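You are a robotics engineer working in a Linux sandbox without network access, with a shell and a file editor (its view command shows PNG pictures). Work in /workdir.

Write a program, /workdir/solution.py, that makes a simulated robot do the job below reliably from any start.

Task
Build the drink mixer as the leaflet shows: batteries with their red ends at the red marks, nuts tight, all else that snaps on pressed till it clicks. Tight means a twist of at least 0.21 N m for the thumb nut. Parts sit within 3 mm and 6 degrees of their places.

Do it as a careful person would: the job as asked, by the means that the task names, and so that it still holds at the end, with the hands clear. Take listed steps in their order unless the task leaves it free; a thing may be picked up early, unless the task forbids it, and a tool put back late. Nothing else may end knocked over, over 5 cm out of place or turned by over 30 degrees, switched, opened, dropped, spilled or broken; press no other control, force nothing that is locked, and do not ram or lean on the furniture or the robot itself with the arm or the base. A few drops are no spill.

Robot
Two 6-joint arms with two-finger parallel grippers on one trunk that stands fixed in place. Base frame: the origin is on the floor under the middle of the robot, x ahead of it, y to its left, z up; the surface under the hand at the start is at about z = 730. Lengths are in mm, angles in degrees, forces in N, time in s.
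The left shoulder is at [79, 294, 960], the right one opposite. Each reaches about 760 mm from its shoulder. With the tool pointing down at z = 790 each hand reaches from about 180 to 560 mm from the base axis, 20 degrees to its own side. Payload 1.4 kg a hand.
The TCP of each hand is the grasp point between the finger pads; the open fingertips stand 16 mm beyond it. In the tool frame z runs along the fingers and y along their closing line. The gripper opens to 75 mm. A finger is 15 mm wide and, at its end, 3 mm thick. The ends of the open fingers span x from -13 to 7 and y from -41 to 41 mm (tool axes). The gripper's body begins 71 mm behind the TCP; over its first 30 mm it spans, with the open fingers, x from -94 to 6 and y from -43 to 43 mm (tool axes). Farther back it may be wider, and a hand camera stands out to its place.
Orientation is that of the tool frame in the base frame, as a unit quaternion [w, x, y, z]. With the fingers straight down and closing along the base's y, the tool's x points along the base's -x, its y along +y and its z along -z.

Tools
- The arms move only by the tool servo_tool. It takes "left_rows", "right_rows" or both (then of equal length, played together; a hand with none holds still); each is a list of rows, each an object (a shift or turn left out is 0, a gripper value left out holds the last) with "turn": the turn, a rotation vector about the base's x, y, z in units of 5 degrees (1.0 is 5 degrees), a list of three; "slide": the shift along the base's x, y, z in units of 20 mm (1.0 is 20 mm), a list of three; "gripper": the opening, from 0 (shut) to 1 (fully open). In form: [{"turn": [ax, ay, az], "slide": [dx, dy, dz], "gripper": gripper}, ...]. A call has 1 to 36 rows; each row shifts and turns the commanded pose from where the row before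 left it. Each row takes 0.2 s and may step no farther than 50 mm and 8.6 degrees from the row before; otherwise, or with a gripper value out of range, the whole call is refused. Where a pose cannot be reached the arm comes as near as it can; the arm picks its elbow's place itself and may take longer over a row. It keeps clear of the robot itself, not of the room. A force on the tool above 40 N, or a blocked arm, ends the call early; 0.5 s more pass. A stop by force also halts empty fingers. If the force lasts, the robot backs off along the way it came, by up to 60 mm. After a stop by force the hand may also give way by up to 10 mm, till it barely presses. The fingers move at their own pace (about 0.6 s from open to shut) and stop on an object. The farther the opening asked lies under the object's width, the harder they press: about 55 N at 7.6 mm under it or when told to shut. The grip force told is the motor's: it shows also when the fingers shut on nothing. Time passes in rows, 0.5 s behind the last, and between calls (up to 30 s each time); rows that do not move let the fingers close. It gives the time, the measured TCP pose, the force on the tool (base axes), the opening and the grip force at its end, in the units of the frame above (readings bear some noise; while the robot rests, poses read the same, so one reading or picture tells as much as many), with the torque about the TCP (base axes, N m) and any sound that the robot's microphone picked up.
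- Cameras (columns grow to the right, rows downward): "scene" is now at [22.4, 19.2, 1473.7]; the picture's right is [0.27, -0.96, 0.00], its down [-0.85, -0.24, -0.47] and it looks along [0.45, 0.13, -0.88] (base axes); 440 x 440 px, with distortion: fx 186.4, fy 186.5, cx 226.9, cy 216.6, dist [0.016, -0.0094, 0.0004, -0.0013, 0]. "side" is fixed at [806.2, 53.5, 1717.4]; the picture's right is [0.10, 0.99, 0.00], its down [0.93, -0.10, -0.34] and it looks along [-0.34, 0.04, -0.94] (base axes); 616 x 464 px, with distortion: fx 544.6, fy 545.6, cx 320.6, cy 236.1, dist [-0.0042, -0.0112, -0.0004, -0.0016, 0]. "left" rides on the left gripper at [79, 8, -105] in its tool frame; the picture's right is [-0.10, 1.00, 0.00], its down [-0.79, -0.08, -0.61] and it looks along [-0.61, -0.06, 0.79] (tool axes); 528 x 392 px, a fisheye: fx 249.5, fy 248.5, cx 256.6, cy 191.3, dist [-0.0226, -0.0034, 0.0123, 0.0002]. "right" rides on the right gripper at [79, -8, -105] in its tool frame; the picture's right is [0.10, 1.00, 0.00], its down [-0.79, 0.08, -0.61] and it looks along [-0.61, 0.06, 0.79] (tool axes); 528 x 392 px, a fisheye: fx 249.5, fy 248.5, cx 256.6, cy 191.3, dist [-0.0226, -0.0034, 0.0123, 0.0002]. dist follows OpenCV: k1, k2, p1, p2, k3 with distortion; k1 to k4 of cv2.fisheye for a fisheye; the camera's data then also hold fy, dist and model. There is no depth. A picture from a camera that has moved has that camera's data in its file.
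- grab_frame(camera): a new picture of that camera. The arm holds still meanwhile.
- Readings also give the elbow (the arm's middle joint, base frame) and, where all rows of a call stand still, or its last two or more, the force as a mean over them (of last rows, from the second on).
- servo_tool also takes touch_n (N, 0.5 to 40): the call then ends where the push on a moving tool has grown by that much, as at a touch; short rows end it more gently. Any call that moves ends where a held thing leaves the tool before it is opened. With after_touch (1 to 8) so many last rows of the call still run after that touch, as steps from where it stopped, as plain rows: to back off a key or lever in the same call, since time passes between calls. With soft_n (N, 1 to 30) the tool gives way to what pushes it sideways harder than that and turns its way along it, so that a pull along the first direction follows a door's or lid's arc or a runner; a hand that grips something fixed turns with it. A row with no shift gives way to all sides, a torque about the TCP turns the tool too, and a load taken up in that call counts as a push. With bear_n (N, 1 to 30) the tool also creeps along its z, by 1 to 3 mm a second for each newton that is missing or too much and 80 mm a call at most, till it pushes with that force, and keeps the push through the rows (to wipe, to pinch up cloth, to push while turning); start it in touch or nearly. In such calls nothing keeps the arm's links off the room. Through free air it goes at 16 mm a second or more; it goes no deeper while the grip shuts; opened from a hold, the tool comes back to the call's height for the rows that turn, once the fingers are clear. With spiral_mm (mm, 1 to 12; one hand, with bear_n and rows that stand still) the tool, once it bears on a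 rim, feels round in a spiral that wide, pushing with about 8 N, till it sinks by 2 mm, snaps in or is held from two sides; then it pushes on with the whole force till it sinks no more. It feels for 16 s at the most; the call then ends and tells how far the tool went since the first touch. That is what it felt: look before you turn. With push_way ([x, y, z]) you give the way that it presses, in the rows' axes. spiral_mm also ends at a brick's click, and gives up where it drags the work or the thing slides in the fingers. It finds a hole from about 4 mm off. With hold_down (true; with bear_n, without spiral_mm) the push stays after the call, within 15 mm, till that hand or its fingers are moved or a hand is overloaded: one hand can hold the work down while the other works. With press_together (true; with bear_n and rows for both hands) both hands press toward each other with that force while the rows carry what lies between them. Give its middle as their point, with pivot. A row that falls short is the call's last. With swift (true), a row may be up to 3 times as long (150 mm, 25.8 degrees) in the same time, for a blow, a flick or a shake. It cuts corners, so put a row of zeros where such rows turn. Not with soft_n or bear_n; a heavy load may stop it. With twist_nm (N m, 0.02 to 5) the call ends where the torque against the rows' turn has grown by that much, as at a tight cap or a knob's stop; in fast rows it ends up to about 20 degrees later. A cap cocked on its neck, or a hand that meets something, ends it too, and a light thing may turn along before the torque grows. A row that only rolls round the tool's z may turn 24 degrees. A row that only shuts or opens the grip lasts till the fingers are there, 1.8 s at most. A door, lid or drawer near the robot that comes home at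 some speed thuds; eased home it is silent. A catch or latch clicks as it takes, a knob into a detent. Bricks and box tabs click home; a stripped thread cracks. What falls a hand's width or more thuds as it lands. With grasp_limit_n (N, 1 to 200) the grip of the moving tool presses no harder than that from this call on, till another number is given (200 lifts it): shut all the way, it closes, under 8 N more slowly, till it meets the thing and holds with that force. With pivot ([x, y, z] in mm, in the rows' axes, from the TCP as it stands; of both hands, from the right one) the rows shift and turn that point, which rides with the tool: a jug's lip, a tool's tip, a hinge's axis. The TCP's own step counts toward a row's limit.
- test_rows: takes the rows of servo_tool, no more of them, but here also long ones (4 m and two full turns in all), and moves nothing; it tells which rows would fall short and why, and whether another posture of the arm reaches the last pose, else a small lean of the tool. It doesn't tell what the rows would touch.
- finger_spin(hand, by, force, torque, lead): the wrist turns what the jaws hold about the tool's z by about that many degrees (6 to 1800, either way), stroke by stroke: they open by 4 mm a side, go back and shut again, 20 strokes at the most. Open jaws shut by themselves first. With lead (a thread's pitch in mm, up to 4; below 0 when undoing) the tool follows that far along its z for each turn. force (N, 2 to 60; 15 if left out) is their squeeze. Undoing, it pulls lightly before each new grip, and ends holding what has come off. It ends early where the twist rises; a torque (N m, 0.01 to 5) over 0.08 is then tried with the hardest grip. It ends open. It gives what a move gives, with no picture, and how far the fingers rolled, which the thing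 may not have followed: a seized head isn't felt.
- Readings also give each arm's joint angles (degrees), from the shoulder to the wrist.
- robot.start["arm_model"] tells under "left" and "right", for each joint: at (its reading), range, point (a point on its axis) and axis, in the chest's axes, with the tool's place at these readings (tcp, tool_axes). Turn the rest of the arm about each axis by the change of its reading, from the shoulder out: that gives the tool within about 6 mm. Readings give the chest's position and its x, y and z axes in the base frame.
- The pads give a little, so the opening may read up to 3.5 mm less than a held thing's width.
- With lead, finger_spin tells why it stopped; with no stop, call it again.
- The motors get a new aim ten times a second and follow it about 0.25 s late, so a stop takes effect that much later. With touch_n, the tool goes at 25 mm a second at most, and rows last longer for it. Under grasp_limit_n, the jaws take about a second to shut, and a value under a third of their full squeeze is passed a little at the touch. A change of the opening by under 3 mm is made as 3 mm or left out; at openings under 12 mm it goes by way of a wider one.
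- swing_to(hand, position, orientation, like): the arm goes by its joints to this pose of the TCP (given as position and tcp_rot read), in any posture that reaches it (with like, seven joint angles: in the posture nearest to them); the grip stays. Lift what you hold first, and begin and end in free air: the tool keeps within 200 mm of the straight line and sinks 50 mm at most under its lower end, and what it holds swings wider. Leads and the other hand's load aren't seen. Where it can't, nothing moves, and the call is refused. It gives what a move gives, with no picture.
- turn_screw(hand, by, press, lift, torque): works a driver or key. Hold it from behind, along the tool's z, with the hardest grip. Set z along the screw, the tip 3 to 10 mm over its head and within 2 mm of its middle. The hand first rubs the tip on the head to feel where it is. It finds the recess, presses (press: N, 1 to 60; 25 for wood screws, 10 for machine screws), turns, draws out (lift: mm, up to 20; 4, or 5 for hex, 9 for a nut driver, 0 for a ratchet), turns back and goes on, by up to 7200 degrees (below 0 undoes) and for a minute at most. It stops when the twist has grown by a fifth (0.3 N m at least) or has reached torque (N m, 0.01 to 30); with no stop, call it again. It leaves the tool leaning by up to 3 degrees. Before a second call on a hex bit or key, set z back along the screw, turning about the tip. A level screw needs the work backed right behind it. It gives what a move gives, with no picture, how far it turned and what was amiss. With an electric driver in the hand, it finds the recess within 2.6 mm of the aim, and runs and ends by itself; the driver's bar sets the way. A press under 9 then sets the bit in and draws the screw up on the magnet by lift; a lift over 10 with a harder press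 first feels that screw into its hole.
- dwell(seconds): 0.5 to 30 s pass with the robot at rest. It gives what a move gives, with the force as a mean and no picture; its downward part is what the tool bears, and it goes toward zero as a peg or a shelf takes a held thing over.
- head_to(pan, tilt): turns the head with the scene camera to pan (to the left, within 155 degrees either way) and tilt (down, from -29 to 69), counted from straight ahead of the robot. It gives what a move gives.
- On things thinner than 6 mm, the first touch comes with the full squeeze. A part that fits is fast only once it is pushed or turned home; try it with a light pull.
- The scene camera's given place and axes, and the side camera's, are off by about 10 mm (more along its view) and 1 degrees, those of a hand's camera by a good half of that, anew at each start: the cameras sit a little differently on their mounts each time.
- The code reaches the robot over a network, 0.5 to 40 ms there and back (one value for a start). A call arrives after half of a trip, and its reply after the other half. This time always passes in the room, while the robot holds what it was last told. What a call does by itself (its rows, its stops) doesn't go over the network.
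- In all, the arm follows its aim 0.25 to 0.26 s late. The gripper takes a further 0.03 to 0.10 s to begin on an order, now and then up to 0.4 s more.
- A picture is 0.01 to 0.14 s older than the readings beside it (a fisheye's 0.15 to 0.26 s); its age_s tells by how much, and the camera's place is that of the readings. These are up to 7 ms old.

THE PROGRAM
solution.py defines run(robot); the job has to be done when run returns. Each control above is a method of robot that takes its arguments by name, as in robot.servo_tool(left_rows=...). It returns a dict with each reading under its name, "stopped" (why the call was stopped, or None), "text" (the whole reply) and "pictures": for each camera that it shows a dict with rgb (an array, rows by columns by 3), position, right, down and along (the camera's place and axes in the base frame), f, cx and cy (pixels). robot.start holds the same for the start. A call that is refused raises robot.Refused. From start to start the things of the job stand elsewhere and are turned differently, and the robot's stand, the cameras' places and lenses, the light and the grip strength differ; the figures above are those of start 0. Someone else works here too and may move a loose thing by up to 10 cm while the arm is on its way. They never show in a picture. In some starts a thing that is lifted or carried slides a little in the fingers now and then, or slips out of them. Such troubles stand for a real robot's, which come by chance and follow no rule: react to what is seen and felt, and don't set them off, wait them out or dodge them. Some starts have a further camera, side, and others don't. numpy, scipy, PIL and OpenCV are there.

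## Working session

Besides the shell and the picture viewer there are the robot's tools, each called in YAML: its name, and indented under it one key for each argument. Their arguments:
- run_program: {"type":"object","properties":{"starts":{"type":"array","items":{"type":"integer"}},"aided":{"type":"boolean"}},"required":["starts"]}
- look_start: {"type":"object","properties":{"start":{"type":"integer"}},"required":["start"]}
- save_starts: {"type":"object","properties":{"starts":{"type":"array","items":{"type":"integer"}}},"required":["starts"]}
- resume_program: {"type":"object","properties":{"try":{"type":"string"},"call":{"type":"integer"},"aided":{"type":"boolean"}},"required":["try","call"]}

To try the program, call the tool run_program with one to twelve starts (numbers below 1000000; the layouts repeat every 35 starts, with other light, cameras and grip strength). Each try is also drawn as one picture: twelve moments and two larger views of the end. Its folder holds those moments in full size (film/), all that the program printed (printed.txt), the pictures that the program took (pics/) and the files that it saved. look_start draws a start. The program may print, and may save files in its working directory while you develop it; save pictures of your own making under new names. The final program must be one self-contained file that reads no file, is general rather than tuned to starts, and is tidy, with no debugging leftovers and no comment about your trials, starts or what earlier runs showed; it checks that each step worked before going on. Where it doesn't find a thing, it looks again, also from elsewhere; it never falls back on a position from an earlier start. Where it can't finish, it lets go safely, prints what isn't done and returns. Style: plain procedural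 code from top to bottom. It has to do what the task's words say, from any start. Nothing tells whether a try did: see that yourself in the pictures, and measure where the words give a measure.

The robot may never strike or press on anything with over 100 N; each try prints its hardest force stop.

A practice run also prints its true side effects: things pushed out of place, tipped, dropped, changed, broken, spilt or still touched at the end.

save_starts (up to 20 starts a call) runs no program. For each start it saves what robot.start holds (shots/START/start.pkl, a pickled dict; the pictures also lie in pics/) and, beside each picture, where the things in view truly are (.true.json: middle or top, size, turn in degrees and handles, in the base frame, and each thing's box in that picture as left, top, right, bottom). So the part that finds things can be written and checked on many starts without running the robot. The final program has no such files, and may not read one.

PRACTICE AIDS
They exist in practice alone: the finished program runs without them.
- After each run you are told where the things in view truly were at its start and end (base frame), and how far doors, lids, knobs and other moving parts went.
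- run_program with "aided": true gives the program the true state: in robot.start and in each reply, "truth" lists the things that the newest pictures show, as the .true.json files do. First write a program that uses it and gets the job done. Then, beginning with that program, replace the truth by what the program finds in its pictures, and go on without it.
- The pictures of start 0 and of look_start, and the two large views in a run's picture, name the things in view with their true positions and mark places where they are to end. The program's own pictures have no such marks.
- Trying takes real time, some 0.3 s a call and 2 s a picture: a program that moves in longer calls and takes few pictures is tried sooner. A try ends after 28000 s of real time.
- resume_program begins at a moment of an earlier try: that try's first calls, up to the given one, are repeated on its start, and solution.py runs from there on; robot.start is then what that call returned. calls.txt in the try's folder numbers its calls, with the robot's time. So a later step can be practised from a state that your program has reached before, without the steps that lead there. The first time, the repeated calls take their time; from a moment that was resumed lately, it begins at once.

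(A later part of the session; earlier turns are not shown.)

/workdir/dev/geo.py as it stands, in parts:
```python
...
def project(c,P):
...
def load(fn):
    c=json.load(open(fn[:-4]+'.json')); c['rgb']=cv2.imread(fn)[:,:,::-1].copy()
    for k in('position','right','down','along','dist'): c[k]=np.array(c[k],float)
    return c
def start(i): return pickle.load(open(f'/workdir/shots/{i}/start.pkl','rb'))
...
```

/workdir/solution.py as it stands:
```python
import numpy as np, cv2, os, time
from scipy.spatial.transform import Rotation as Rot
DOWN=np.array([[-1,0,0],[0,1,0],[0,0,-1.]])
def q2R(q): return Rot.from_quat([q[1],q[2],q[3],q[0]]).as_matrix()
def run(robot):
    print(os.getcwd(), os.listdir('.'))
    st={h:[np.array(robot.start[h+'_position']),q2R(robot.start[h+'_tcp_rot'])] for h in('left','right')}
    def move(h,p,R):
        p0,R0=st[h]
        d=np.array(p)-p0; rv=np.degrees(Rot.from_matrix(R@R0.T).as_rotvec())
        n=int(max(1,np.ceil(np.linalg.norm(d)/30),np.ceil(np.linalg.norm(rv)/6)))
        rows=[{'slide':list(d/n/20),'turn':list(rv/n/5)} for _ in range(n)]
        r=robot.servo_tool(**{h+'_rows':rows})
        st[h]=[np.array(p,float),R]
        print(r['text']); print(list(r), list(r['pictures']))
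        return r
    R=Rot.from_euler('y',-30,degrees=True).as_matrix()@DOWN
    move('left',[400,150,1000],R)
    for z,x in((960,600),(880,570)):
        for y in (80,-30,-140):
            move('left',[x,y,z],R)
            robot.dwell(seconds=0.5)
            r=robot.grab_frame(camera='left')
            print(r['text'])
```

View /workdir/v/a.png

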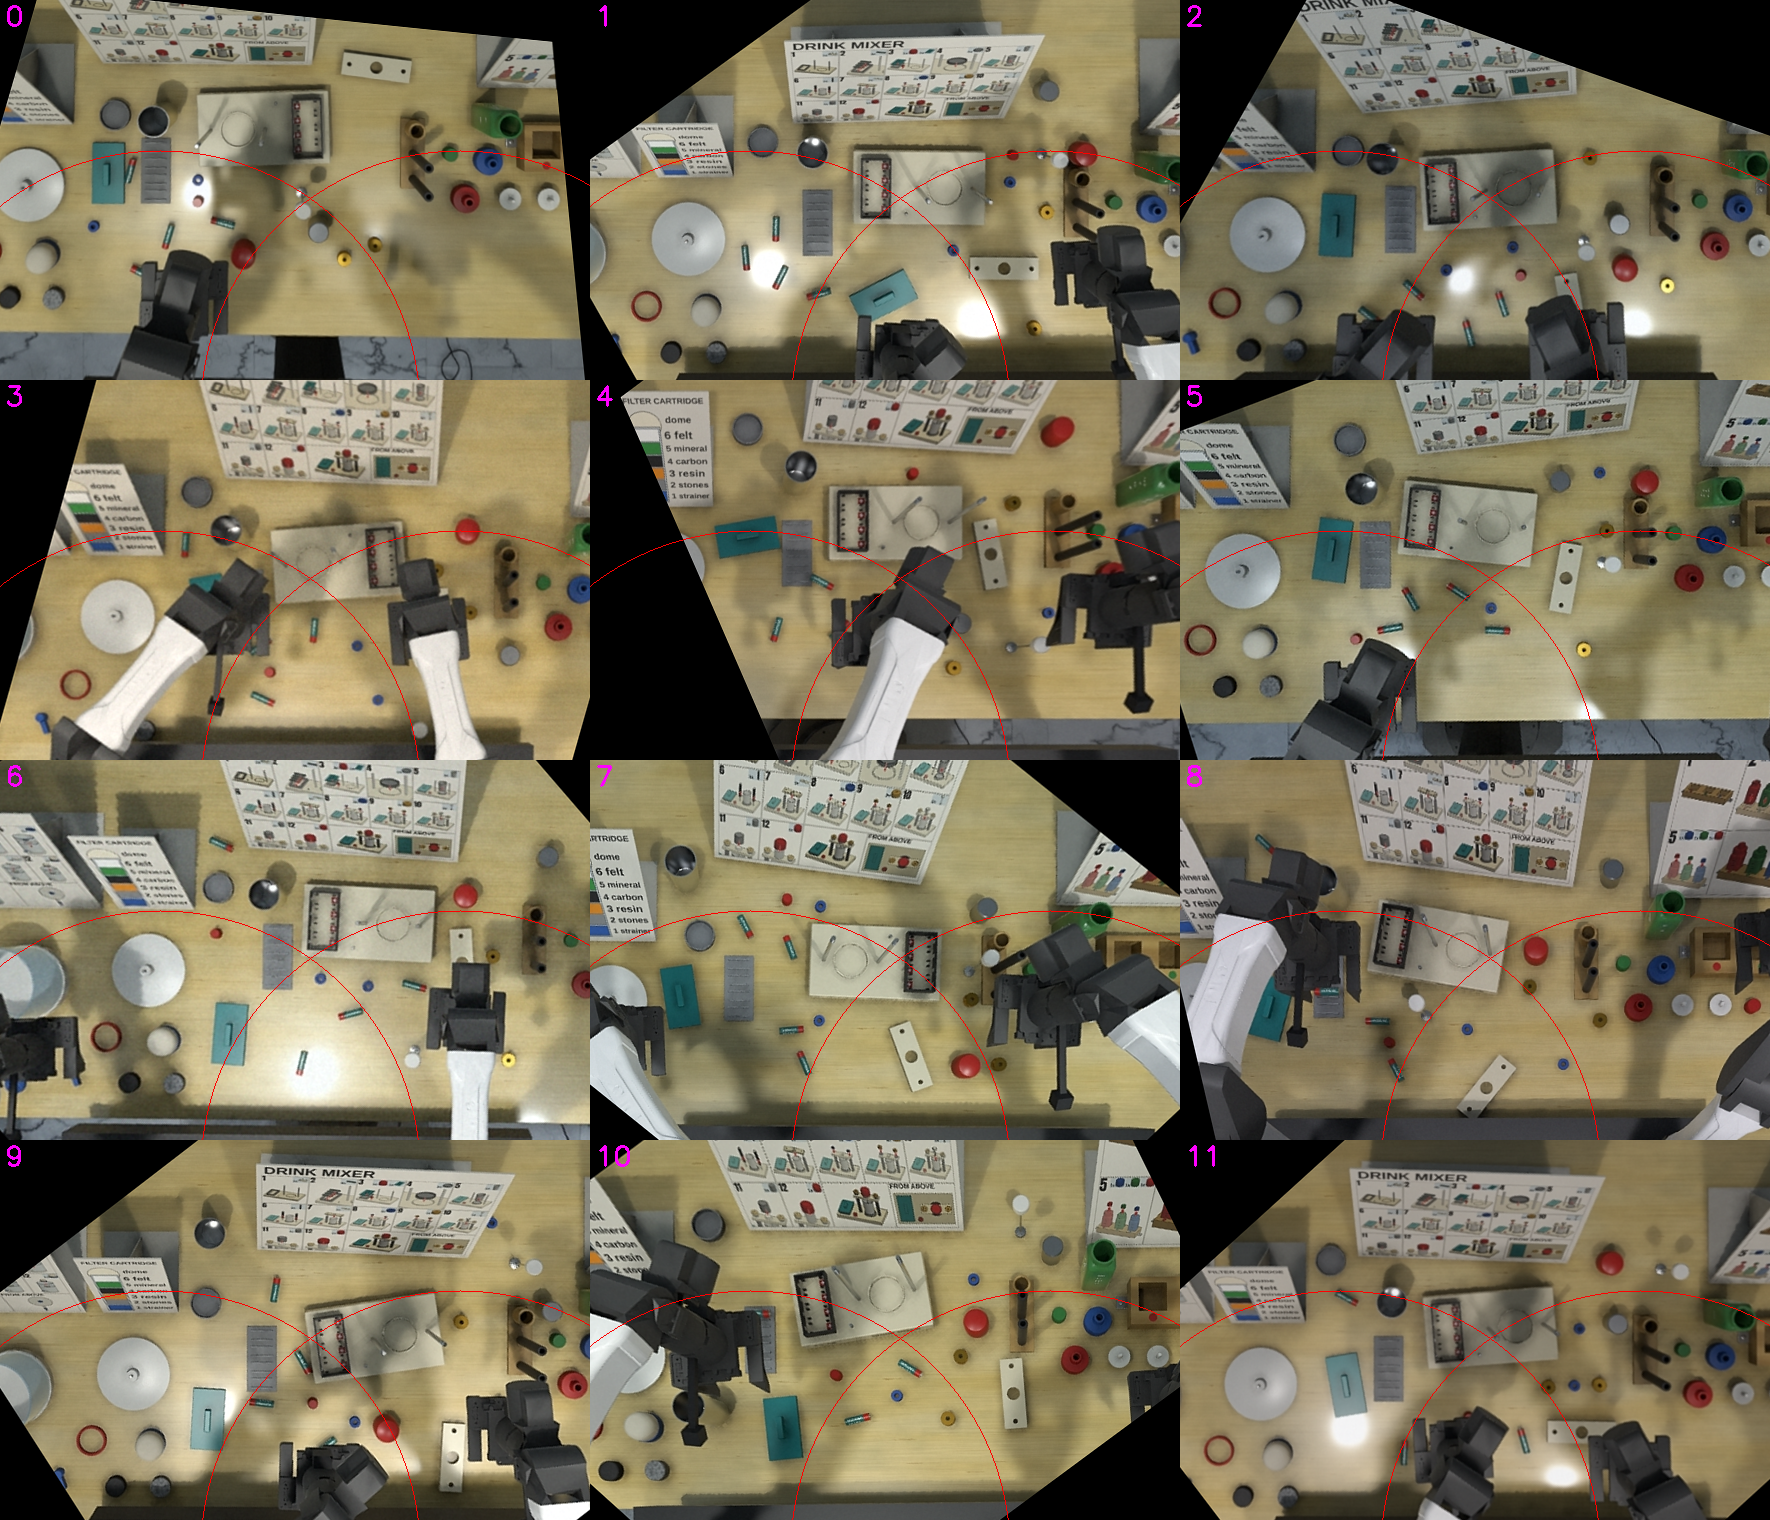

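View /workdir/v/b.png

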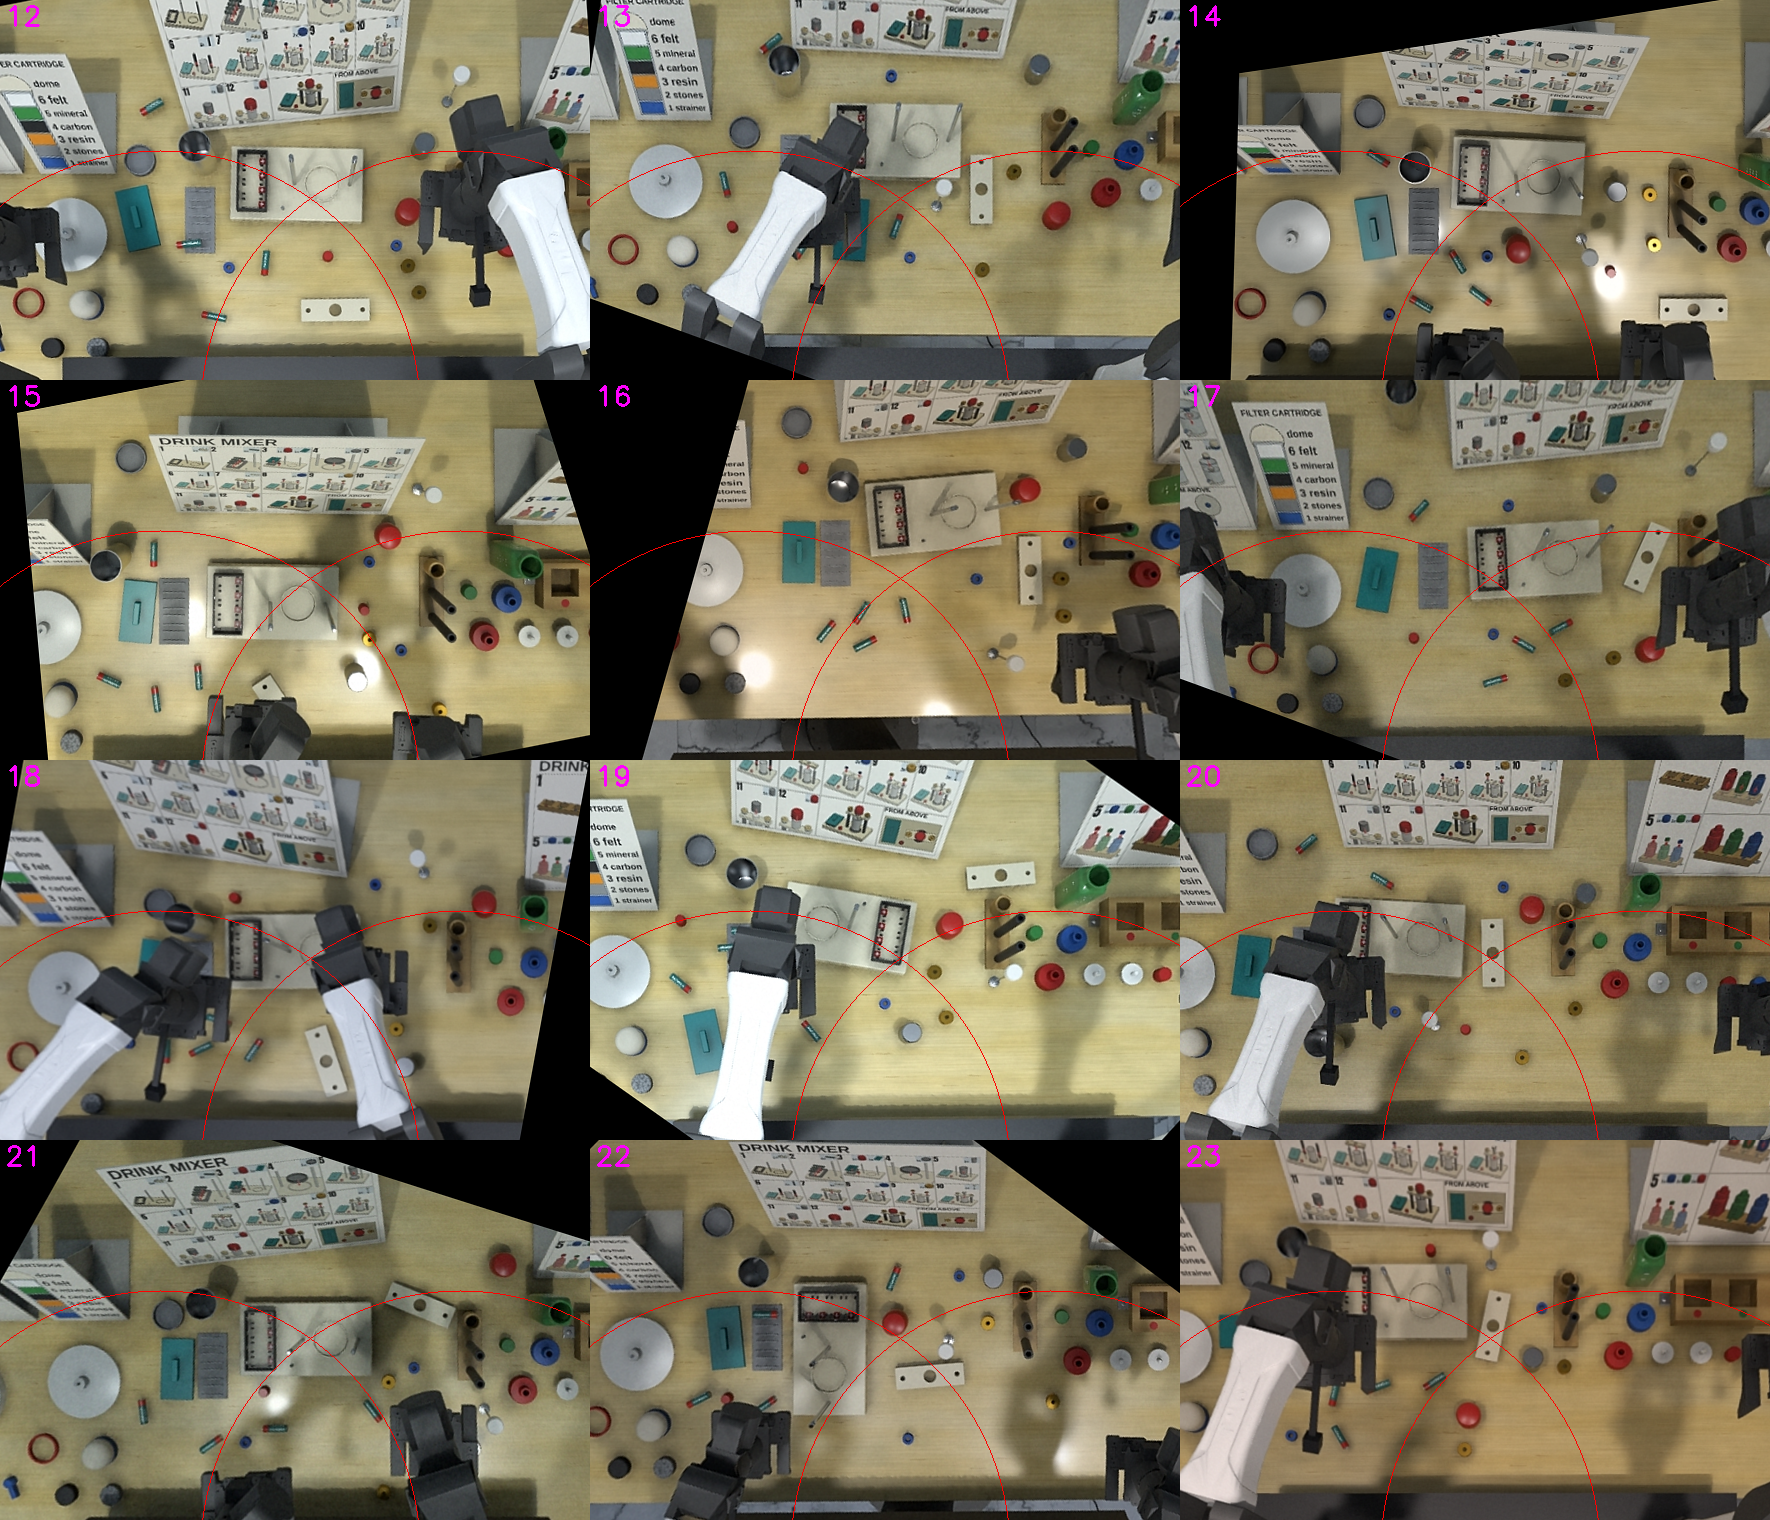

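View /workdir/v/c.png

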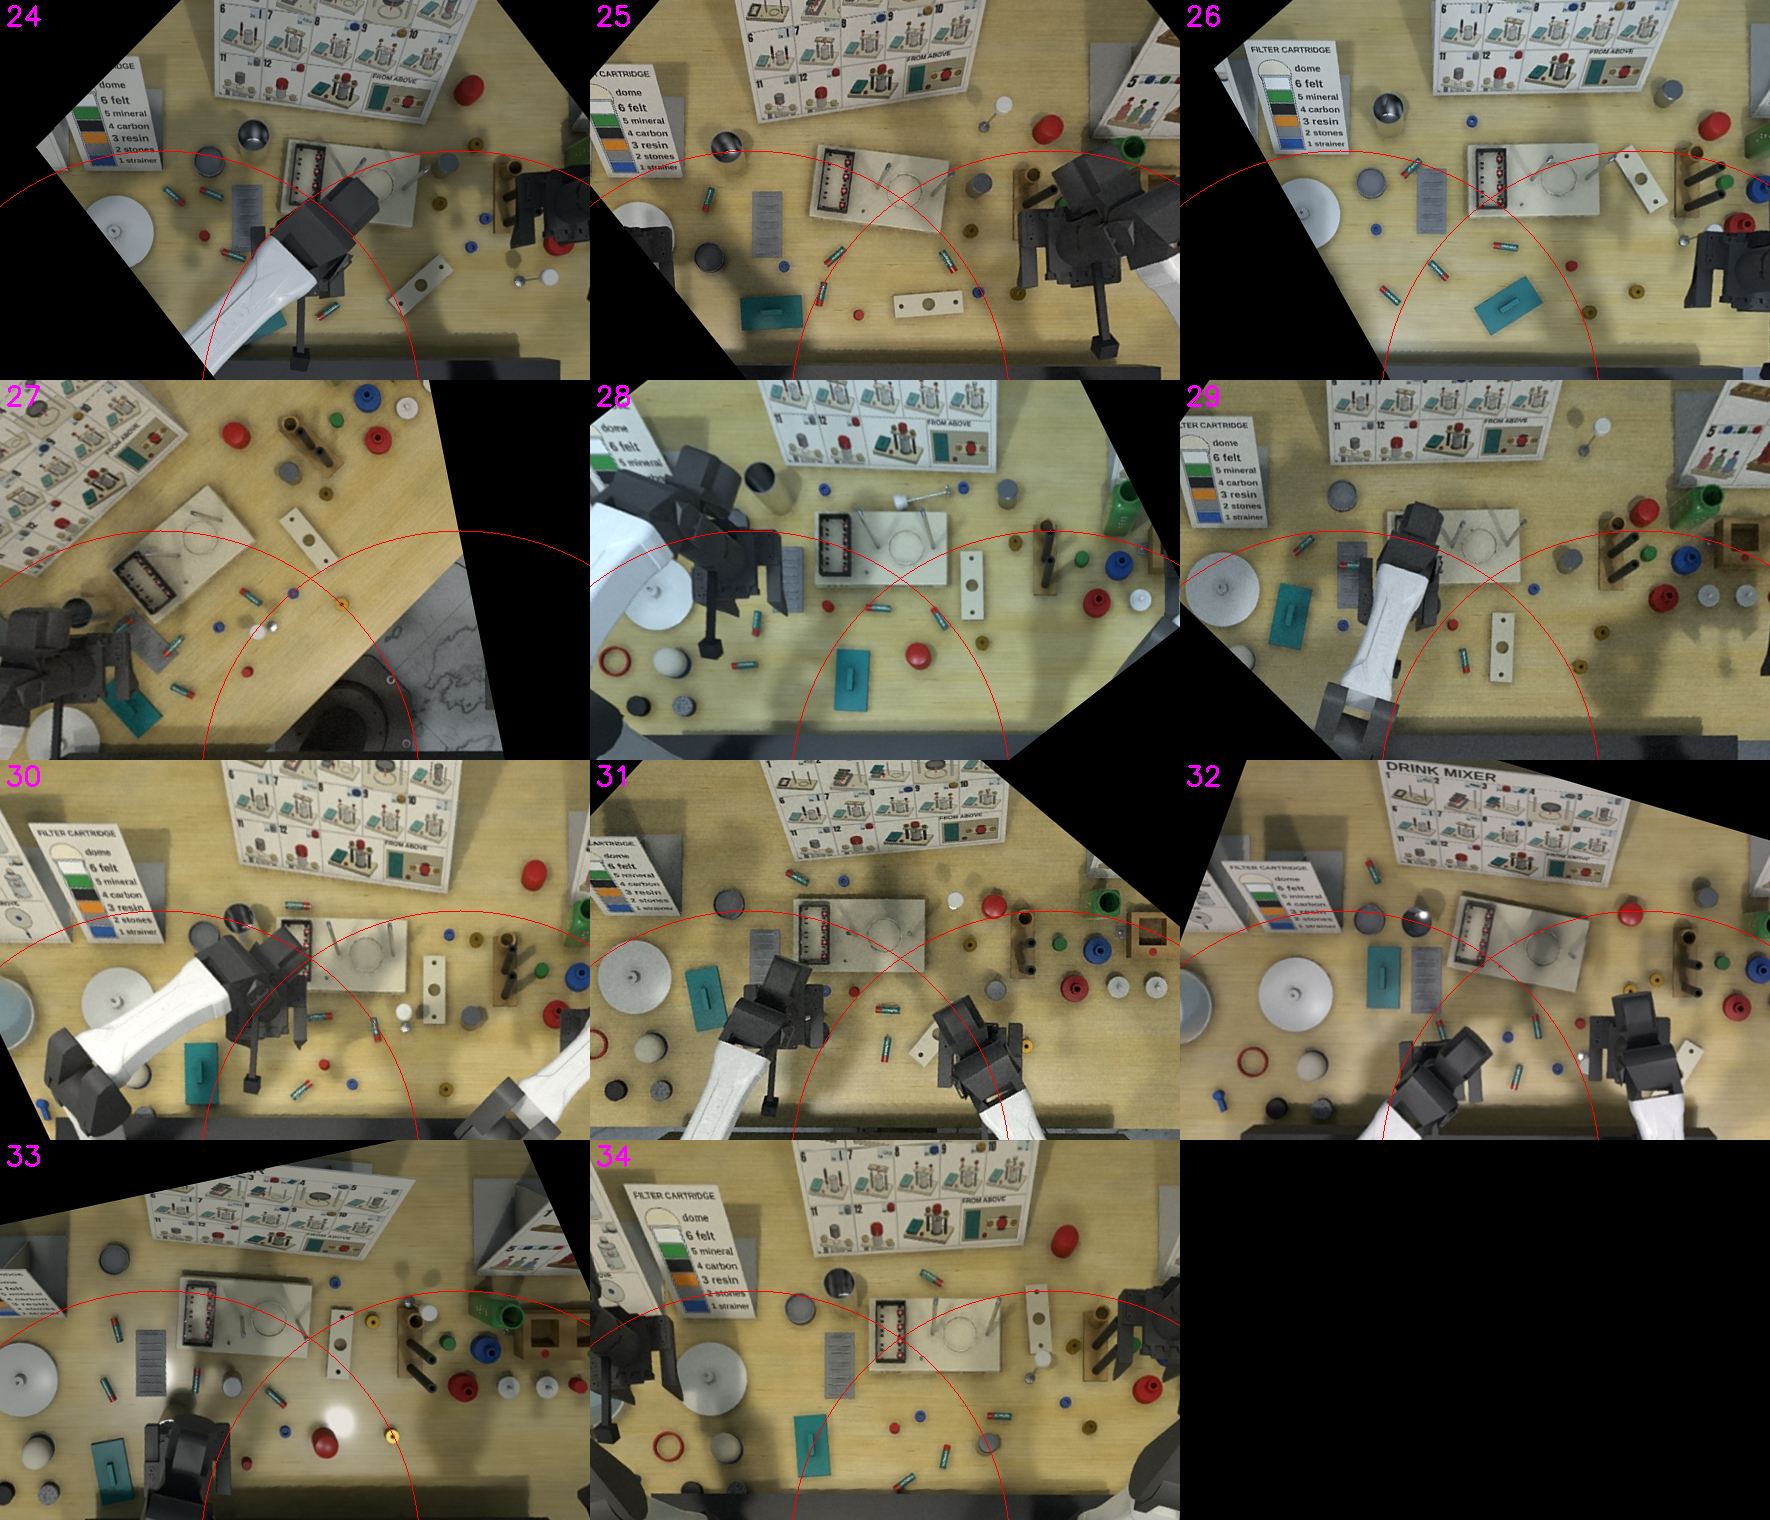

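```bash
cd /workdir/dev; cat > t1.py <<'EOF'
from geo import *
from scipy.optimize import least_squares
import itertools
def box(c,t):
    s=np.array(t['size'])/2; R=Rot.from_euler('z',t['yaw'],degrees=True).as_matrix()
    P=np.array(list(itertools.product((-1,1),repeat=3)))*s@R.T+t['centre']
    uv=project(c,P); return np.r_[uv.min(0),uv.max(0)]
def moved(c,x):
    R=Rot.from_rotvec(np.radians(x[3:])).as_matrix(); d=dict(c); d['position']=c['position']+x[:3]
    for k in('right','down','along'): d[k]=R@c[k]
    return d
if __name__=='__main__':
  for i in range(8):
    s=start(i)
    for cam in('left','right','side','scene'):
        c=s['pictures'][cam]; T=[t for t in json.load(open(f'../shots/{i}/pics/000_{cam}.true.json'))['things'] if t['tilt']==0]
        f=lambda x: np.concatenate([box(moved(c,x),t)-t['box'] for t in T])
        r=least_squares(f,np.zeros(6),loss='soft_l1')
        print(i,cam,len(T),np.round(r.x,1),np.abs(f(np.zeros(6))).mean().round(2),np.abs(r.fun).mean().round(2), r.fun.reshape(-1,4).mean(0).round(2))
EOF
python3 t1.py
```

```text
Traceback (most recent call last):
  File "/workdir/dev/t1.py", line 18, in <module>
    r=least_squares(f,np.zeros(6),loss='soft_l1')
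  File "/workdir/dev/t1.py", line 17, in <lambda>
    f=lambda x: np.concatenate([box(moved(c,x),t)-t['box'] for t in T])
                                                  ~^^^^^^^
KeyError: 'box'
```

```bash
cd /workdir/dev; sed -i "s/if t\['tilt'\]==0\]/if t['tilt']==0 and 'box' in t]/" t1.py; python3 t1.py; cat ../shots/1/pics/000_left.true.json | cut -c1-1500
```

```text
0 left 13 [-5.  11.4  7.8  1.9  2.8 -0.1] 13.96 4.62 [-6.73 -1.54  2.04  2.88]
0 right 14 [-8.1  7.7 -2.6  0.3 -2.1 -1.8] 6.56 3.18 [-2.21 -0.86  3.26  5.43]
0 side 15 [-33.3 -11.6  15.2   1.1  -1.9   0.4] 3.73 2.33 [-2.99 -2.54  1.94  1.15]
0 scene 9 [-33.6  31.1   9.1  -1.5  -1.   -1.7] 2.32 1.59 [-1.18 -1.53  1.87  0.92]
1 left 15 [-21.6 -10.4  -6.2  -0.7  -3.6  -2.9] 10.07 2.36 [-2.44 -0.44  1.48  1.56]
1 right 16 [-4.4 -5.4 13.2  0.  -2.3  4.4] 9.87 3.72 [-0.84  1.13  2.95  1.97]
1 side 16 [-38.7 -69.8  24.2   2.8  -1.7  -0.6] 2.51 2.26 [-1.83 -2.58  2.51  1.51]
1 scene 16 [ 5.  -8.6 14.   1.5  1.  -0.3] 3.5 2.34 [-3.21 -3.07  1.79  0.99]
2 left 14 [ 3.4  0.5 -9.   2.1 -0.3 -2.6] 6.48 2.82 [-1.36 -0.27  0.78  1.78]
2 right 16 [-9.6 -4.2  0.9  1.6 -1.9  2.1] 6.59 2.32 [-1.04 -1.    2.72  1.98]
2 side 16 [-32.8  24.    2.4  -1.6  -1.5   0.7] 4.67 2.59 [-2.62 -3.86  2.05  1.45]
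2 scene 11 [-13.9  10.5  17.1   0.6   0.8   0.4] 4.9 1.68 [-1.43 -2.55  1.66  0.71]
3 left 15 [ 8.7 -1.9 11.2  3.6  0.3 -0.4] 8.67 3.54 [-3.86 -0.04  1.67  1.34]
3 right 15 [-0.3 -7.9 10.  -1.6  0.6  5.1] 8.88 1.43 [-0.73 -0.61  2.36  0.88]
3 side 16 [38.8 -4.4  3.1 -0.1  1.5  0.2] 4.47 3.91 [-6.73 -3.12  1.81  3.56]
3 scene 12 [-20.5 -28.1  -7.3   0.   -1.2   0.8] 3.72 1.44 [-1.66 -2.21  0.7   0.98]
4 left 13 [-9.6 -0.7 -6.8  1.3  0.3  0.2] 9.84 5.85 [-9.97 -1.91  2.08  3.37]
4 right 13 [-2.9 -0.1  6.5 -0.3  0.3 -3.7] 7.49 2.26 [-0.69 -0.39  3.41  1.46]
4 side 13 [ 22.9 -47.3  26.6   3.1   1.3   0.2] 4.95 2.44 [-2.63 -2.42  1.92  2.01]
4 scene 13 [-6.2 -2.6 12.7  0.3 -0.1 -0.1] 2.43 2.32 [-1.91 -3.29  2.4   1.15]
5 left 15 [ 8.4 -7.8  3.8  1.7  1.3  1.4] 4.75 2.28 [-3.01 -0.67  0.85  1.2 ]
5 right 11 [-4.8  9.1  2.9  0.2 -0.7 -1.6] 4.11 1.48 [-0.72 -0.44  2.57 -0.04]
5 side 16 [-7.1 -9.1 -9.9 -0.  -0.5 -0.4] 3.17 1.58 [-1.28 -1.31  1.63  1.78]
5 scene 14 [  9.4 -11.3  10.7   1.2   1.5   1.9] 4.62 2.37 [-2.42 -3.02  1.61  1.75]
6 left 13 [-10.2   5.4   9.   -0.2  -0.9   1.5] 5.55 3.17 [-2.42 -0.32  0.07  2.3 ]
6 right 14 [12.5  6.   6.1  0.5  3.5 -2.5] 5.97 3.94 [-0.83  0.86  3.17  3.97]
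6 side 16 [-9.3 16.  21.3 -0.6 -0.4  0.7] 2.46 2.11 [-2.26 -2.59  1.92  1.43]
6 scene 13 [-3.8  2.3 12.9 -0.4  0.7  0.1] 2.5 1.85 [-1.14 -2.7   1.97  0.83]
7 left 13 [ -4.5  -1.9 -12.    1.   -2.6   2.9] 10.46 3.22 [-2.59  0.66  0.36  0.04]
7 right 16 [-9.4  4.5 -2.3  0.1 -1.8 -2.5] 5.65 2.1 [-0.77 -0.15  2.13  1.41]
7 side 15 [ 65.1 -58.6  37.2   2.7   3.    0.5] 5.24 2.4 [-1.99 -2.73  2.54  1.55]
7 scene 13 [18.3 -4.8 39.1 -0.3  2.6 -0.1] 2.56 1.77 [-1.42 -1.95  1.59  1.42]
{"time_s": 0.0, "things": [{"name": "mixer base", "centre": [507.0, -32.0, 815.0], "size": [260.0, 144.0, 170.0], "yaw": -91.0, "tilt": 0, "foot_top_z": [730.0, 900.0], "box": [167, 175, 309, 285]}, {"name": "drip dish", "centre": [597.0, 276.0, 736.0], "size": [61.0, 61.0, 13.0], "yaw": -105.0, "tilt": 0, "foot_top_z": [730.0, 743.0], "box": [378, 212, 397, 230]}, {"name": "steel beaker", "centre": [584.0, 176.0, 775.0], "size": [59.0, 58.0, 90.0], "yaw": -86.0, "tilt": 0, "foot_top_z": [730.0, 820.0]}, {"name": "motor bridge", "centre": [345.0, -202.0, 736.0], "size": [136.0, 44.0, 12.0], "yaw": 89.0, "tilt": 0, "foot_top_z": [730.0, 742.0], "box": [98, 135, 170, 171]}, {"name": "post sleeve", "centre": [425.0, -347.0, 795.0], "size": [18.0, 17.0, 114.0], "yaw": -90.0, "tilt": 0, "foot_top_z": [738.0, 852.0], "box": [68, 193, 101, 241]}, {"name": "buffer ring", "centre": [515.0, -216.0, 734.0], "size": [22.0, 21.0, 9.0], "yaw": -10.0, "tilt": 0, "foot_top_z": [730.0, 739.0], "box": [155, 216, 166, 225]}, {"name": "post sleeve", "centre": [475.0, -347.0, 795.0], "size": [18.0, 17.0, 114.0], "yaw": -90.0, "tilt": 0, "foot_top_z": [738.0, 852.0], "box": [81, 209, 113, 257]}, {"name": "buffer ring", "centre": [379.0, -102.0, 734.0], "size": [22.0, 21.0, 9.0], "yaw": 131.0, "tilt": 0, "foot_top_z": [730.0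, 739.0], "box": [181, 155, 194, 167]}, {"name": "whisk", "centre": [571.0, -279.0, 786.0], "size": [30.0, 30.0, 112.0], "yaw": 15.0, "tilt": 0, "foot_top_z": [730.0, 842.0], "b
```

```bash
cd /workdir/dev; cat > t2.py <<'EOF'
from geo import *
np.set_printoptions(precision=2,suppress=True,linewidth=150)
def fk_model(m,q):
    R=np.eye(3); p=np.zeros(3); pts=[];ax=[]
    for i in range(7):
        a=np.array(m['axis'][i]); o=np.array(m['point'][i])
        pts.append(R@o+p); ax.append(R@a)
        if not a.any(): continue
        Ri=Rot.from_rotvec(a/np.linalg.norm(a)*np.radians(q[i]-m['at'][i])).as_matrix()
        p=p+R@(o-Ri@o); R=R@Ri
    return R@m['tcp']+p, R@np.array(m['tool_axes']).T, np.array(pts),np.array(ax)
for i in (0,1,5,9):
  for h in('left','right'):
    m=start(i)['arm_model'][h]
    p,R,pts,ax=fk_model(m,[0,0,0,90,90,90,0])
    print(i,h,p,R.ravel(),'\n',pts.ravel(),'\n',ax.ravel())
m=start(0)['arm_model']
for i in range(8):
    s=start(i)
    for h in('left','right'):
        p,R,_,_=fk_model(m[h],s[h+'_joint angles']); q=s[h+'_tcp_rot']
        print(p+[0,0,960]-s[h+'_position'], np.degrees(Rot.from_matrix(R@Rot.from_quat([*q[1:],q[0]]).as_matrix().T).as_rotvec()), s['chest position'], end='  ')
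        c=s['pictures'][h]; print(R.T@(c['position']-s[h+'_position']), R.T@c['along'], c['f'],c['cx'],c['cy'],c['rgb'].shape)
EOF
python3 t2.py
```

```text
0 left [280.99 300.04  83.72] [-1.  0.  0.  0.  1. -0. -0. -0. -1.] 
 [ 60.   300.   -40.9   80.03 299.96   0.    80.03 299.96   0.    79.93 300.01 263.98 324.92 299.98 324.01 364.48 300.03 250.   325.02 300.02 214.71] 
 [ 0.  0. -1.  0.  1.  0.  0.  0.  0.  0.  1. -0.  0.  1. -0.  1. -0. -0. -0.  0.  1.]
0 right [ 280.94 -299.96   83.71] [-1. -0.  0. -0.  1.  0. -0.  0. -1.] 
 [  60.   -300.    -40.9    80.04 -300.      0.     80.04 -300.      0.     80.06 -299.97  264.03  324.99 -300.02  324.    364.54 -300.    250.01
  324.99 -300.05  214.7 ] 
 [ 0.  0.  1.  0.  1.  0.  0.  0.  0.  0.  1. -0.  0.  1. -0. -1.  0.  0.  0.  0. -1.]
1 left [280.98 300.01  83.74] [-1.  0.  0. -0.  1. -0. -0. -0. -1.] 
 [ 60.   300.   -40.9   80.01 299.98   0.    80.01 299.98   0.    79.99 299.99 263.98 324.99 299.92 324.04 364.47 299.96 250.04 324.98 299.98 214.74] 
 [ 0.  0. -1.  0.  1.  0.  0.  0.  0.  0.  1.  0.  0.  1.  0.  1.  0.  0. -0.  0.  1.]
1 right [ 281.   -300.04   83.71] [-1. -0.  0.  0.  1. -0. -0. -0. -1.] 
 [  60.   -300.    -40.9    79.96 -299.97   -0.     79.96 -299.97   -0.     79.95 -299.96  264.05  324.99 -299.92  324.03  364.43 -299.99  250.
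  324.98 -299.96  214.72] 
 [ 0.  0.  1. -0.  1.  0.  0.  0.  0. -0.  1.  0. -0.  1.  0. -1. -0. -0.  0. -0. -1.]
5 left [281.06 299.99  83.73] [-1. -0.  0. -0.  1. -0. -0. -0. -1.] 
 [ 60.   300.   -40.9   80.   299.98   0.    80.   299.98   0.    79.99 299.93 264.   324.97 300.01 323.99 364.51 299.96 249.98 325.   299.96 214.69] 
 [ 0.  0. -1. -0.  1.  0.  0.  0.  0. -0.  1.  0. -0.  1.  0.  1.  0.  0. -0.  0.  1.]
5 right [ 281.01 -300.08   83.75] [-1.  0.  0.  0.  1.  0. -0. -0. -1.] 
 [  60.   -300.    -40.9    79.97 -299.98   -0.     79.97 -299.98   -0.     80.01 -300.01  263.98  324.96 -299.96  324.06  364.45 -300.05  250.03
  324.94 -300.    214.75] 
 [ 0.  0.  1.  0.  1.  0.  0.  0.  0.  0.  1. -0.  0.  1. -0. -1.  0. -0.  0.  0. -1.]
9 left [280.96 299.94  83.74] [-1.  0.  0.  0.  1. -0. -0. -0. -1.] 
 [ 60.   300.   -40.9   79.96 299.98   0.    79.96 299.98   0.    80.   300.   264.04 324.98 299.98 324.   364.49 299.94 250.07 325.   299.99 214.69] 
 [ 0.  0. -1.  0.  1.  0.  0.  0.  0.  0.  1.  0.  0.  1.  0.  1. -0.  0. -0.  0.  1.]
9 right [ 281.04 -300.05   83.71] [-1.  0.  0.  0.  1.  0. -0.  0. -1.] 
 [  60.   -300.    -40.9    79.96 -300.01    0.     79.96 -300.01    0.     80.03 -299.98  263.99  325.02 -300.03  324.    364.51 -300.03  250.08
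  324.97 -300.05  214.7 ] 
 [ 0.  0.  1.  0.  1.  0.  0.  0.  0.  0.  1. -0.  0.  1.  0. -1.  0. -0.  0.  0. -1.]
[ 0.37 -0.03  0.29] [-0.14 -0.09  0.11] [-0.1, 0.1, 959.9]  [  78.26    6.52 -104.07] [-0.61 -0.06  0.79] 249.5 256.6 191.3 (392, 528, 3)
[-0.22  0.08 -0.3 ] [-0.12  0.09  0.09] [-0.1, 0.1, 959.9]  [  77.52   -8.24 -104.3 ] [-0.61  0.06  0.79] 249.5 256.6 191.3 (392, 528, 3)
[ 0.19  0.03 -0.19] [-0.01 -0.05  0.02] [-0.1, -0.2, 960.1]  [  78.65    8.77 -103.97] [-0.61 -0.06  0.79] 249.5 256.6 191.3 (392, 528, 3)
[-0.36  0.3   0.  ] [-0.07 -0.02  0.02] [-0.1, -0.2, 960.1]  [  80.37   -5.94 -103.28] [-0.61  0.06  0.79] 249.5 256.6 191.3 (392, 528, 3)
[-0.19 -0.42  0.02] [-0.03  0.02  0.02] [-0.0, 0.1, 960.0]  [  78.55    8.17 -104.08] [-0.61 -0.06  0.79] 249.5 256.6 191.3 (392, 528, 3)
[-0.17  0.08  0.07] [ 0.   -0.01  0.1 ] [-0.0, 0.1, 960.0]  [  79.21   -5.84 -104.03] [-0.61  0.06  0.79] 249.5 256.6 191.3 (392, 528, 3)
[-0.12  0.33  0.18] [-0.04 -0.03  0.1 ] [-0.0, 0.1, 960.0]  [  79.83    6.57 -104.14] [-0.61 -0.06  0.79] 249.5 256.6 191.3 (392, 528, 3)
[ 0.09  0.13 -0.05] [-0.03 -0.04  0.03] [-0.0, 0.1, 960.0]  [  78.3    -9.7  -104.01] [-0.61  0.06  0.79] 249.5 256.6 191.3 (392, 528, 3)
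[ 0.2  -0.08  0.09] [ 0.05 -0.13  0.01] [-0.0, -0.1, 959.9]  [  78.03    7.34 -104.3 ] [-0.61 -0.06  0.79] 249.5 256.6 191.3 (392, 528, 3)
[-0.18  0.2  -0.11] [ 0.01 -0.01  0.02] [-0.0, -0.1, 959.9]  [  77.99   -6.79 -103.95] [-0.61  0.06  0.79] 249.5 256.6 191.3 (392, 528, 3)
[-0.11  0.4  -0.02] [-0.01 -0.04  0.01] [0.0, -0.1, 960.0]  [  80.06    7.81 -104.19] [-0.61 -0.06  0.79] 249.5 256.6 191.3 (392, 528, 3)
[0.73 0.46 0.06] [ 0.03 -0.02  0.13] [0.0, -0.1, 960.0]  [  79.93   -8.86 -104.53] [-0.61  0.06  0.79] 249.5 256.6 191.3 (392, 528, 3)
[-0.04  0.34  0.24] [ 0.03 -0.05 -0.02] [-0.1, 0.0, 960.0]  [  79.73    7.24 -104.57] [-0.61 -0.06  0.79] 249.5 256.6 191.3 (392, 528, 3)
[-0.22  0.26 -0.13] [-0.04  0.1   0.1 ] [-0.1, 0.0, 960.0]  [  79.25   -9.21 -104.43] [-0.61  0.06  0.79] 249.5 256.6 191.3 (392, 528, 3)
[-0.3   0.5   0.33] [ 0.05 -0.02 -0.03] [0.1, -0.1, 959.9]  [  78.96    7.24 -104.51] [-0.61 -0.06  0.79] 249.5 256.6 191.3 (392, 528, 3)
[-0.01  0.06 -0.11] [ 0.01 -0.04  0.  ] [0.1, -0.1, 959.9]  [  78.04   -8.36 -104.17] [-0.61  0.06  0.79] 249.5 256.6 191.3 (392, 528, 3)
```

```bash
cd /workdir/dev; cat > kin.py <<'EOF'
import numpy as np
from scipy.spatial.transform import Rotation as Rot
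SIDE={'left':1,'right':-1}
DOWN=np.diag([-1.,1.,-1.])
LOW=np.array([-148,-88,2,-88,2,-118.]); HIGH=np.array([173,118,175,88,178,118.])
def rot(v): return Rot.from_rotvec(np.radians(v)).as_matrix()
def rotvec(R): return np.degrees(Rot.from_matrix(R).as_rotvec())
def rx(a): return rot([a,0,0])
def ry(a): return rot([0,a,0])
def rz(a): return rot([0,0,a])
def q2R(q): return Rot.from_quat([q[1],q[2],q[3],q[0]]).as_matrix()
def fk(h,q,full=False):
    s=SIDE[h]; R=rz(-s*q[0]); p0=np.array([60,300*s,960.]); p1=p0+R@[20,0,0]; ax=[np.array([0,0,-s]),R[:,1],R[:,1],R[:,1]]
    R=R@ry(q[1]); p2=p1+R@[0,0,264]
    R=R@ry(q[2]-90); p3=p2+R@[245,0,60]
    R=R@ry(q[3]-90); p4=p3+R@[0,0,-74]; ax.append(s*R[:,0])
    R=R@rx(s*(q[4]-90)); ax.append(s*R[:,2]); R=R@rz(s*q[5])
    p=p4+R@[-44,0,-166.3]
    if full: return p,R@DOWN,np.array([p0,p1,p2,p3,p4,p4]),np.array(ax)
    return p,R@DOWN
def ik(h,p,R):
    s=SIDE[h]; w=np.asarray(p)-R@[44,0,166.3]-[60,300*s,960]
    a=np.degrees(np.arctan2(w[1],w[0])); A=rz(-a); w=A@w; M=A@R@DOWN
    pitch,yaw,roll=Rot.from_matrix(M).as_euler('YXZ',degrees=True)
    w=w+ry(pitch)@[0,0,74]-[20,0,0]; d=np.hypot(w[0],w[2]); L=np.hypot(245,60)
    c=(d*d-264**2-L*L)/(2*264*L)
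    if abs(c)>1: return None
    b=np.arccos(c); q2=np.degrees(np.arctan2(w[0],w[2])-np.arctan2(L*np.sin(b),264+L*c))
    q3=np.degrees(b+np.arctan2(60,245))
    return np.array([-s*a,q2,q3,pitch+180-q2-q3,90+s*yaw,s*roll])
def margin(h,p,R):
    q=ik(h,p,R)
    if q is None: return -99
    return min((q-LOW).min(),(HIGH-q).min(),q[2]-22)
if __name__=='__main__':
    import geo
    for i in range(3):
        s=geo.start(i)
        for h in SIDE:
            q=np.delete(s[h+'_joint angles'],2); p,R=fk(h,q); print(p-s[h+'_position'], ik(h,s[h+'_position'],q2R(s[h+'_tcp_rot']))-q)
    for z in(745,800,850,900,950,1000,1030):
      for roll in(0,60,90,110):
        out=[]
        for tilt in(0,10,20,30,40,50,60,75,90):
            R=ry(-tilt)@rz(roll)@DOWN
            rs=[r for r in range(100,800,5) if margin('left',np.array([60+r,300,z]),R)>2]
            out.append((rs[0],rs[-1]) if rs else None)
        print(z,roll,out)
EOF
python3 kin.py
```

```text
[ 0.36888465 -0.05654538  0.22959793] [ 0.06758687  0.04246976  0.00743519  0.07282226  0.10548441 -0.04742718]
[-0.19282005  0.03211473 -0.30849753] [-0.05001898 -0.10897269  0.04842831 -0.08355037 -0.02954969  0.03487687]
[ 0.19019506  0.02120839 -0.23466257] [ 0.01422805  0.01780199 -0.0682541   0.09293751 -0.0263438  -0.01450618]
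[-0.30790401  0.25855583 -0.02024038] [-0.07840127  0.07946827 -0.10859704  0.04500994 -0.06956658 -0.0648285 ]
[-0.1834217  -0.43731416 -0.02294202] [-0.05521275 -0.02547981  0.02280746  0.00874211  0.03839632 -0.08459097]
[-0.13398471  0.03679076  0.05049235] [-0.03338265  0.02437158 -0.0133368  -0.00053476 -0.0046951   0.06632353]
745 0 [(100, 485), (110, 530), (155, 570), (195, 615), (235, 650), (270, 685), (340, 715), (480, 740), (595, 745)]
745 60 [(100, 510), (125, 550), (170, 590), (210, 630), (245, 670), (275, 700), (100, 720), (100, 740), (600, 735)]
745 90 [(105, 530), (145, 570), (190, 610), (230, 650), (260, 685), (300, 710), (100, 730), (100, 740), (105, 725)]
745 110 [(120, 545), (165, 585), (205, 625), (240, 665), (265, 695), (100, 720), (100, 735), (105, 740), (110, 715)]
800 0 [(100, 480), (100, 525), (110, 565), (165, 610), (220, 650), (270, 685), (300, 720), (430, 750), (575, 760)]
800 60 [(100, 500), (100, 545), (135, 585), (190, 630), (240, 665), (280, 700), (305, 725), (100, 750), (580, 750)]
800 90 [(100, 525), (105, 565), (160, 610), (215, 650), (260, 685), (295, 715), (100, 735), (100, 755), (105, 745)]
800 110 [(100, 540), (125, 580), (180, 625), (230, 660), (275, 695), (305, 725), (100, 745), (105, 755), (110, 740)]
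850 0 [(100, 470), (100, 510), (100, 555), (100, 600), (120, 640), (230, 680), (290, 715), (350, 750), (540, 770)]
850 60 [(100, 490), (100, 535), (100, 575), (100, 620), (100, 660), (100, 695), (100, 725), (100, 755), (555, 765)]
850 90 [(100, 515), (100, 555), (100, 600), (100, 640), (100, 680), (280, 710), (100, 740), (100, 760), (105, 760)]
850 110 [(100, 530), (100, 570), (100, 615), (100, 655), (245, 690), (300, 725), (100, 745), (105, 760), (110, 755)]
900 0 [(100, 445), (100, 495), (100, 540), (100, 585), (100, 630), (140, 670), (185, 710), (325, 750), (480, 770)]
900 60 [(100, 470), (100, 520), (100, 560), (100, 605), (100, 650), (110, 690), (120, 720), (100, 755), (505, 770)]
900 90 [(100, 490), (100, 540), (100, 585), (100, 630), (100, 670), (100, 705), (100, 735), (100, 760), (105, 765)]
900 110 [(100, 505), (100, 555), (100, 600), (100, 645), (100, 685), (100, 715), (100, 745), (105, 765), (110, 765)]
950 0 [(100, 410), (100, 470), (100, 520), (100, 565), (100, 610), (110, 655), (160, 695), (220, 745), (350, 770)]
950 60 [(100, 430), (100, 495), (100, 540), (100, 585), (100, 630), (120, 675), (135, 710), (155, 750), (415, 770)]
950 90 [(100, 450), (100, 520), (100, 565), (100, 610), (110, 655), (130, 695), (140, 725), (150, 760), (105, 770)]
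950 110 [(100, 465), (100, 535), (100, 580), (105, 625), (120, 670), (135, 705), (145, 735), (115, 765), (110, 770)]
1000 0 [(110, 335), (100, 425), (100, 490), (100, 535), (100, 585), (100, 635), (125, 680), (200, 730), (305, 765)]
1000 60 [(130, 355), (100, 450), (100, 515), (100, 560), (110, 610), (125, 655), (140, 695), (160, 740), (330, 765)]
1000 90 [(150, 380), (115, 475), (105, 540), (110, 585), (120, 635), (135, 675), (150, 710), (160, 750), (340, 770)]
1000 110 [(165, 395), (125, 495), (115, 555), (120, 605), (130, 650), (145, 690), (155, 725), (165, 760), (350, 770)]
1030 0 [None, (125, 385), (100, 465), (100, 515), (100, 570), (100, 620), (125, 665), (180, 720), (235, 760)]
1030 60 [None, (140, 410), (110, 490), (105, 540), (115, 590), (130, 640), (140, 685), (160, 735), (230, 760)]
1030 90 [None, (155, 440), (125, 520), (120, 570), (130, 615), (140, 660), (150, 700), (165, 745), (320, 765)]
1030 110 [None, (165, 455), (135, 535), (130, 585), (140, 635), (150, 680), (160, 715), (165, 755), (335, 770)]
```

```bash
cd /workdir/dev; cat > exp_head.py <<'EOF'
import pickle, os, time
LOG=[]
def save_log():
    pickle.dump(LOG,open('log.pkl','wb'))
class Rec:
    def __init__(s,robot): s.r=robot; s.start=robot.start; s.last=robot.start; s.Refused=robot.Refused; LOG.append(('start',{},robot.start))
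    def __getattr__(s,n):
        def f(**k):
            r=getattr(s.r,n)(**k); LOG.append((n,k,r))
            if 'left_position' in r: s.last=r
            return r
        return f
def pose(robot,h): return np.array(robot.last[h+'_position']),q2R(robot.last[h+'_tcp_rot'])
def rows_for(d,rv,step=30,turn=6,n=None):
    n=n or int(max(1,np.ceil(np.linalg.norm(d)/step),np.ceil(np.linalg.norm(rv)/turn)))
    return [{'slide':list(np.asarray(d)/n/20),'turn':list(np.asarray(rv)/n/5)} for _ in range(n)]
def move(robot,h,p,R,**k):
    p0,R0=pose(robot,h)
    assert margin(h,p,R)>0,(p,ik(h,p,R))
    return robot.servo_tool(**{h+'_rows':rows_for(np.array(p)-p0,rotvec(R@R0.T))},**k)
def aim(h,p,tilt,roll=0,side=0):
    a=np.degrees(np.arctan2(p[1]-300*SIDE[h],p[0]-60))
    return rz(a)@rx(side)@ry(-tilt)@rz(roll)@DOWN
EOF
cat > e1.py <<'EOF'
def run(robot):
    robot=Rec(robot); rng=np.random.default_rng(1)
    try:
        for h in('left','right'):
            p=np.array([250,420*SIDE[h],960]); move(robot,h,p,aim(h,p,0))
        robot.head_to(pan=0,tilt=50); robot.grab_frame(camera='scene'); robot.grab_frame(camera='side')
        for h in('left','right'):
            s=SIDE[h]; k=0
            while k<22:
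                p=np.array([rng.uniform(250,560),s*rng.uniform(-20,330),rng.uniform(935,980)])
                R=aim(h,p,rng.uniform(-15,35),rng.uniform(-70,70),rng.uniform(-10,10))
                if margin(h,p,R)<5: continue
                p0,R0=pose(robot,h)
                if min(margin(h,p0+(p-p0)*t,rot(rotvec(R@R0.T)*t)@R0) for t in np.linspace(0,1,9))<2: continue
                k+=1; move(robot,h,p,R); robot.dwell(seconds=0.5); robot.grab_frame(camera=h)
                p1,R1=pose(robot,h); print(h,p.round(),(p1-p).round(1),rotvec(R1@R.T).round(1),robot.last[h+'_wrist_force'])
            p=np.array([420,100*s,940]); move(robot,h,p,aim(h,p,15)); robot.dwell(seconds=0.5)
            if h=='left':
              for ax in range(3):
                for d in [1.5]*6+[-1.5]*6:
                    p0,R0=pose(robot,h); v=np.zeros(3); v[ax]=d
                    robot.servo_tool(**{h+'_rows':rows_for(v,[0,0,0])+[{}]}); p1,R1=pose(robot,h)
                    print(v,(p1-p0).round(1),rotvec(R1@R0.T).round(1),robot.last[h+'_wrist_force'])
                    if ax<2 or True: robot.grab_frame(camera=h)
            p=np.array([250,420*SIDE[h],960]); move(robot,h,p,aim(h,p,0))
    finally: save_log()
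EOF
cat > mk.sh <<'EOF'
#!/bin/bash
cd /workdir/dev; (sed '/^if __name__/,$d' kin.py; cat exp_head.py $1) > /workdir/solution.py
EOF
chmod +x mk.sh; ./mk.sh e1.py
```

```text
(no output)
```

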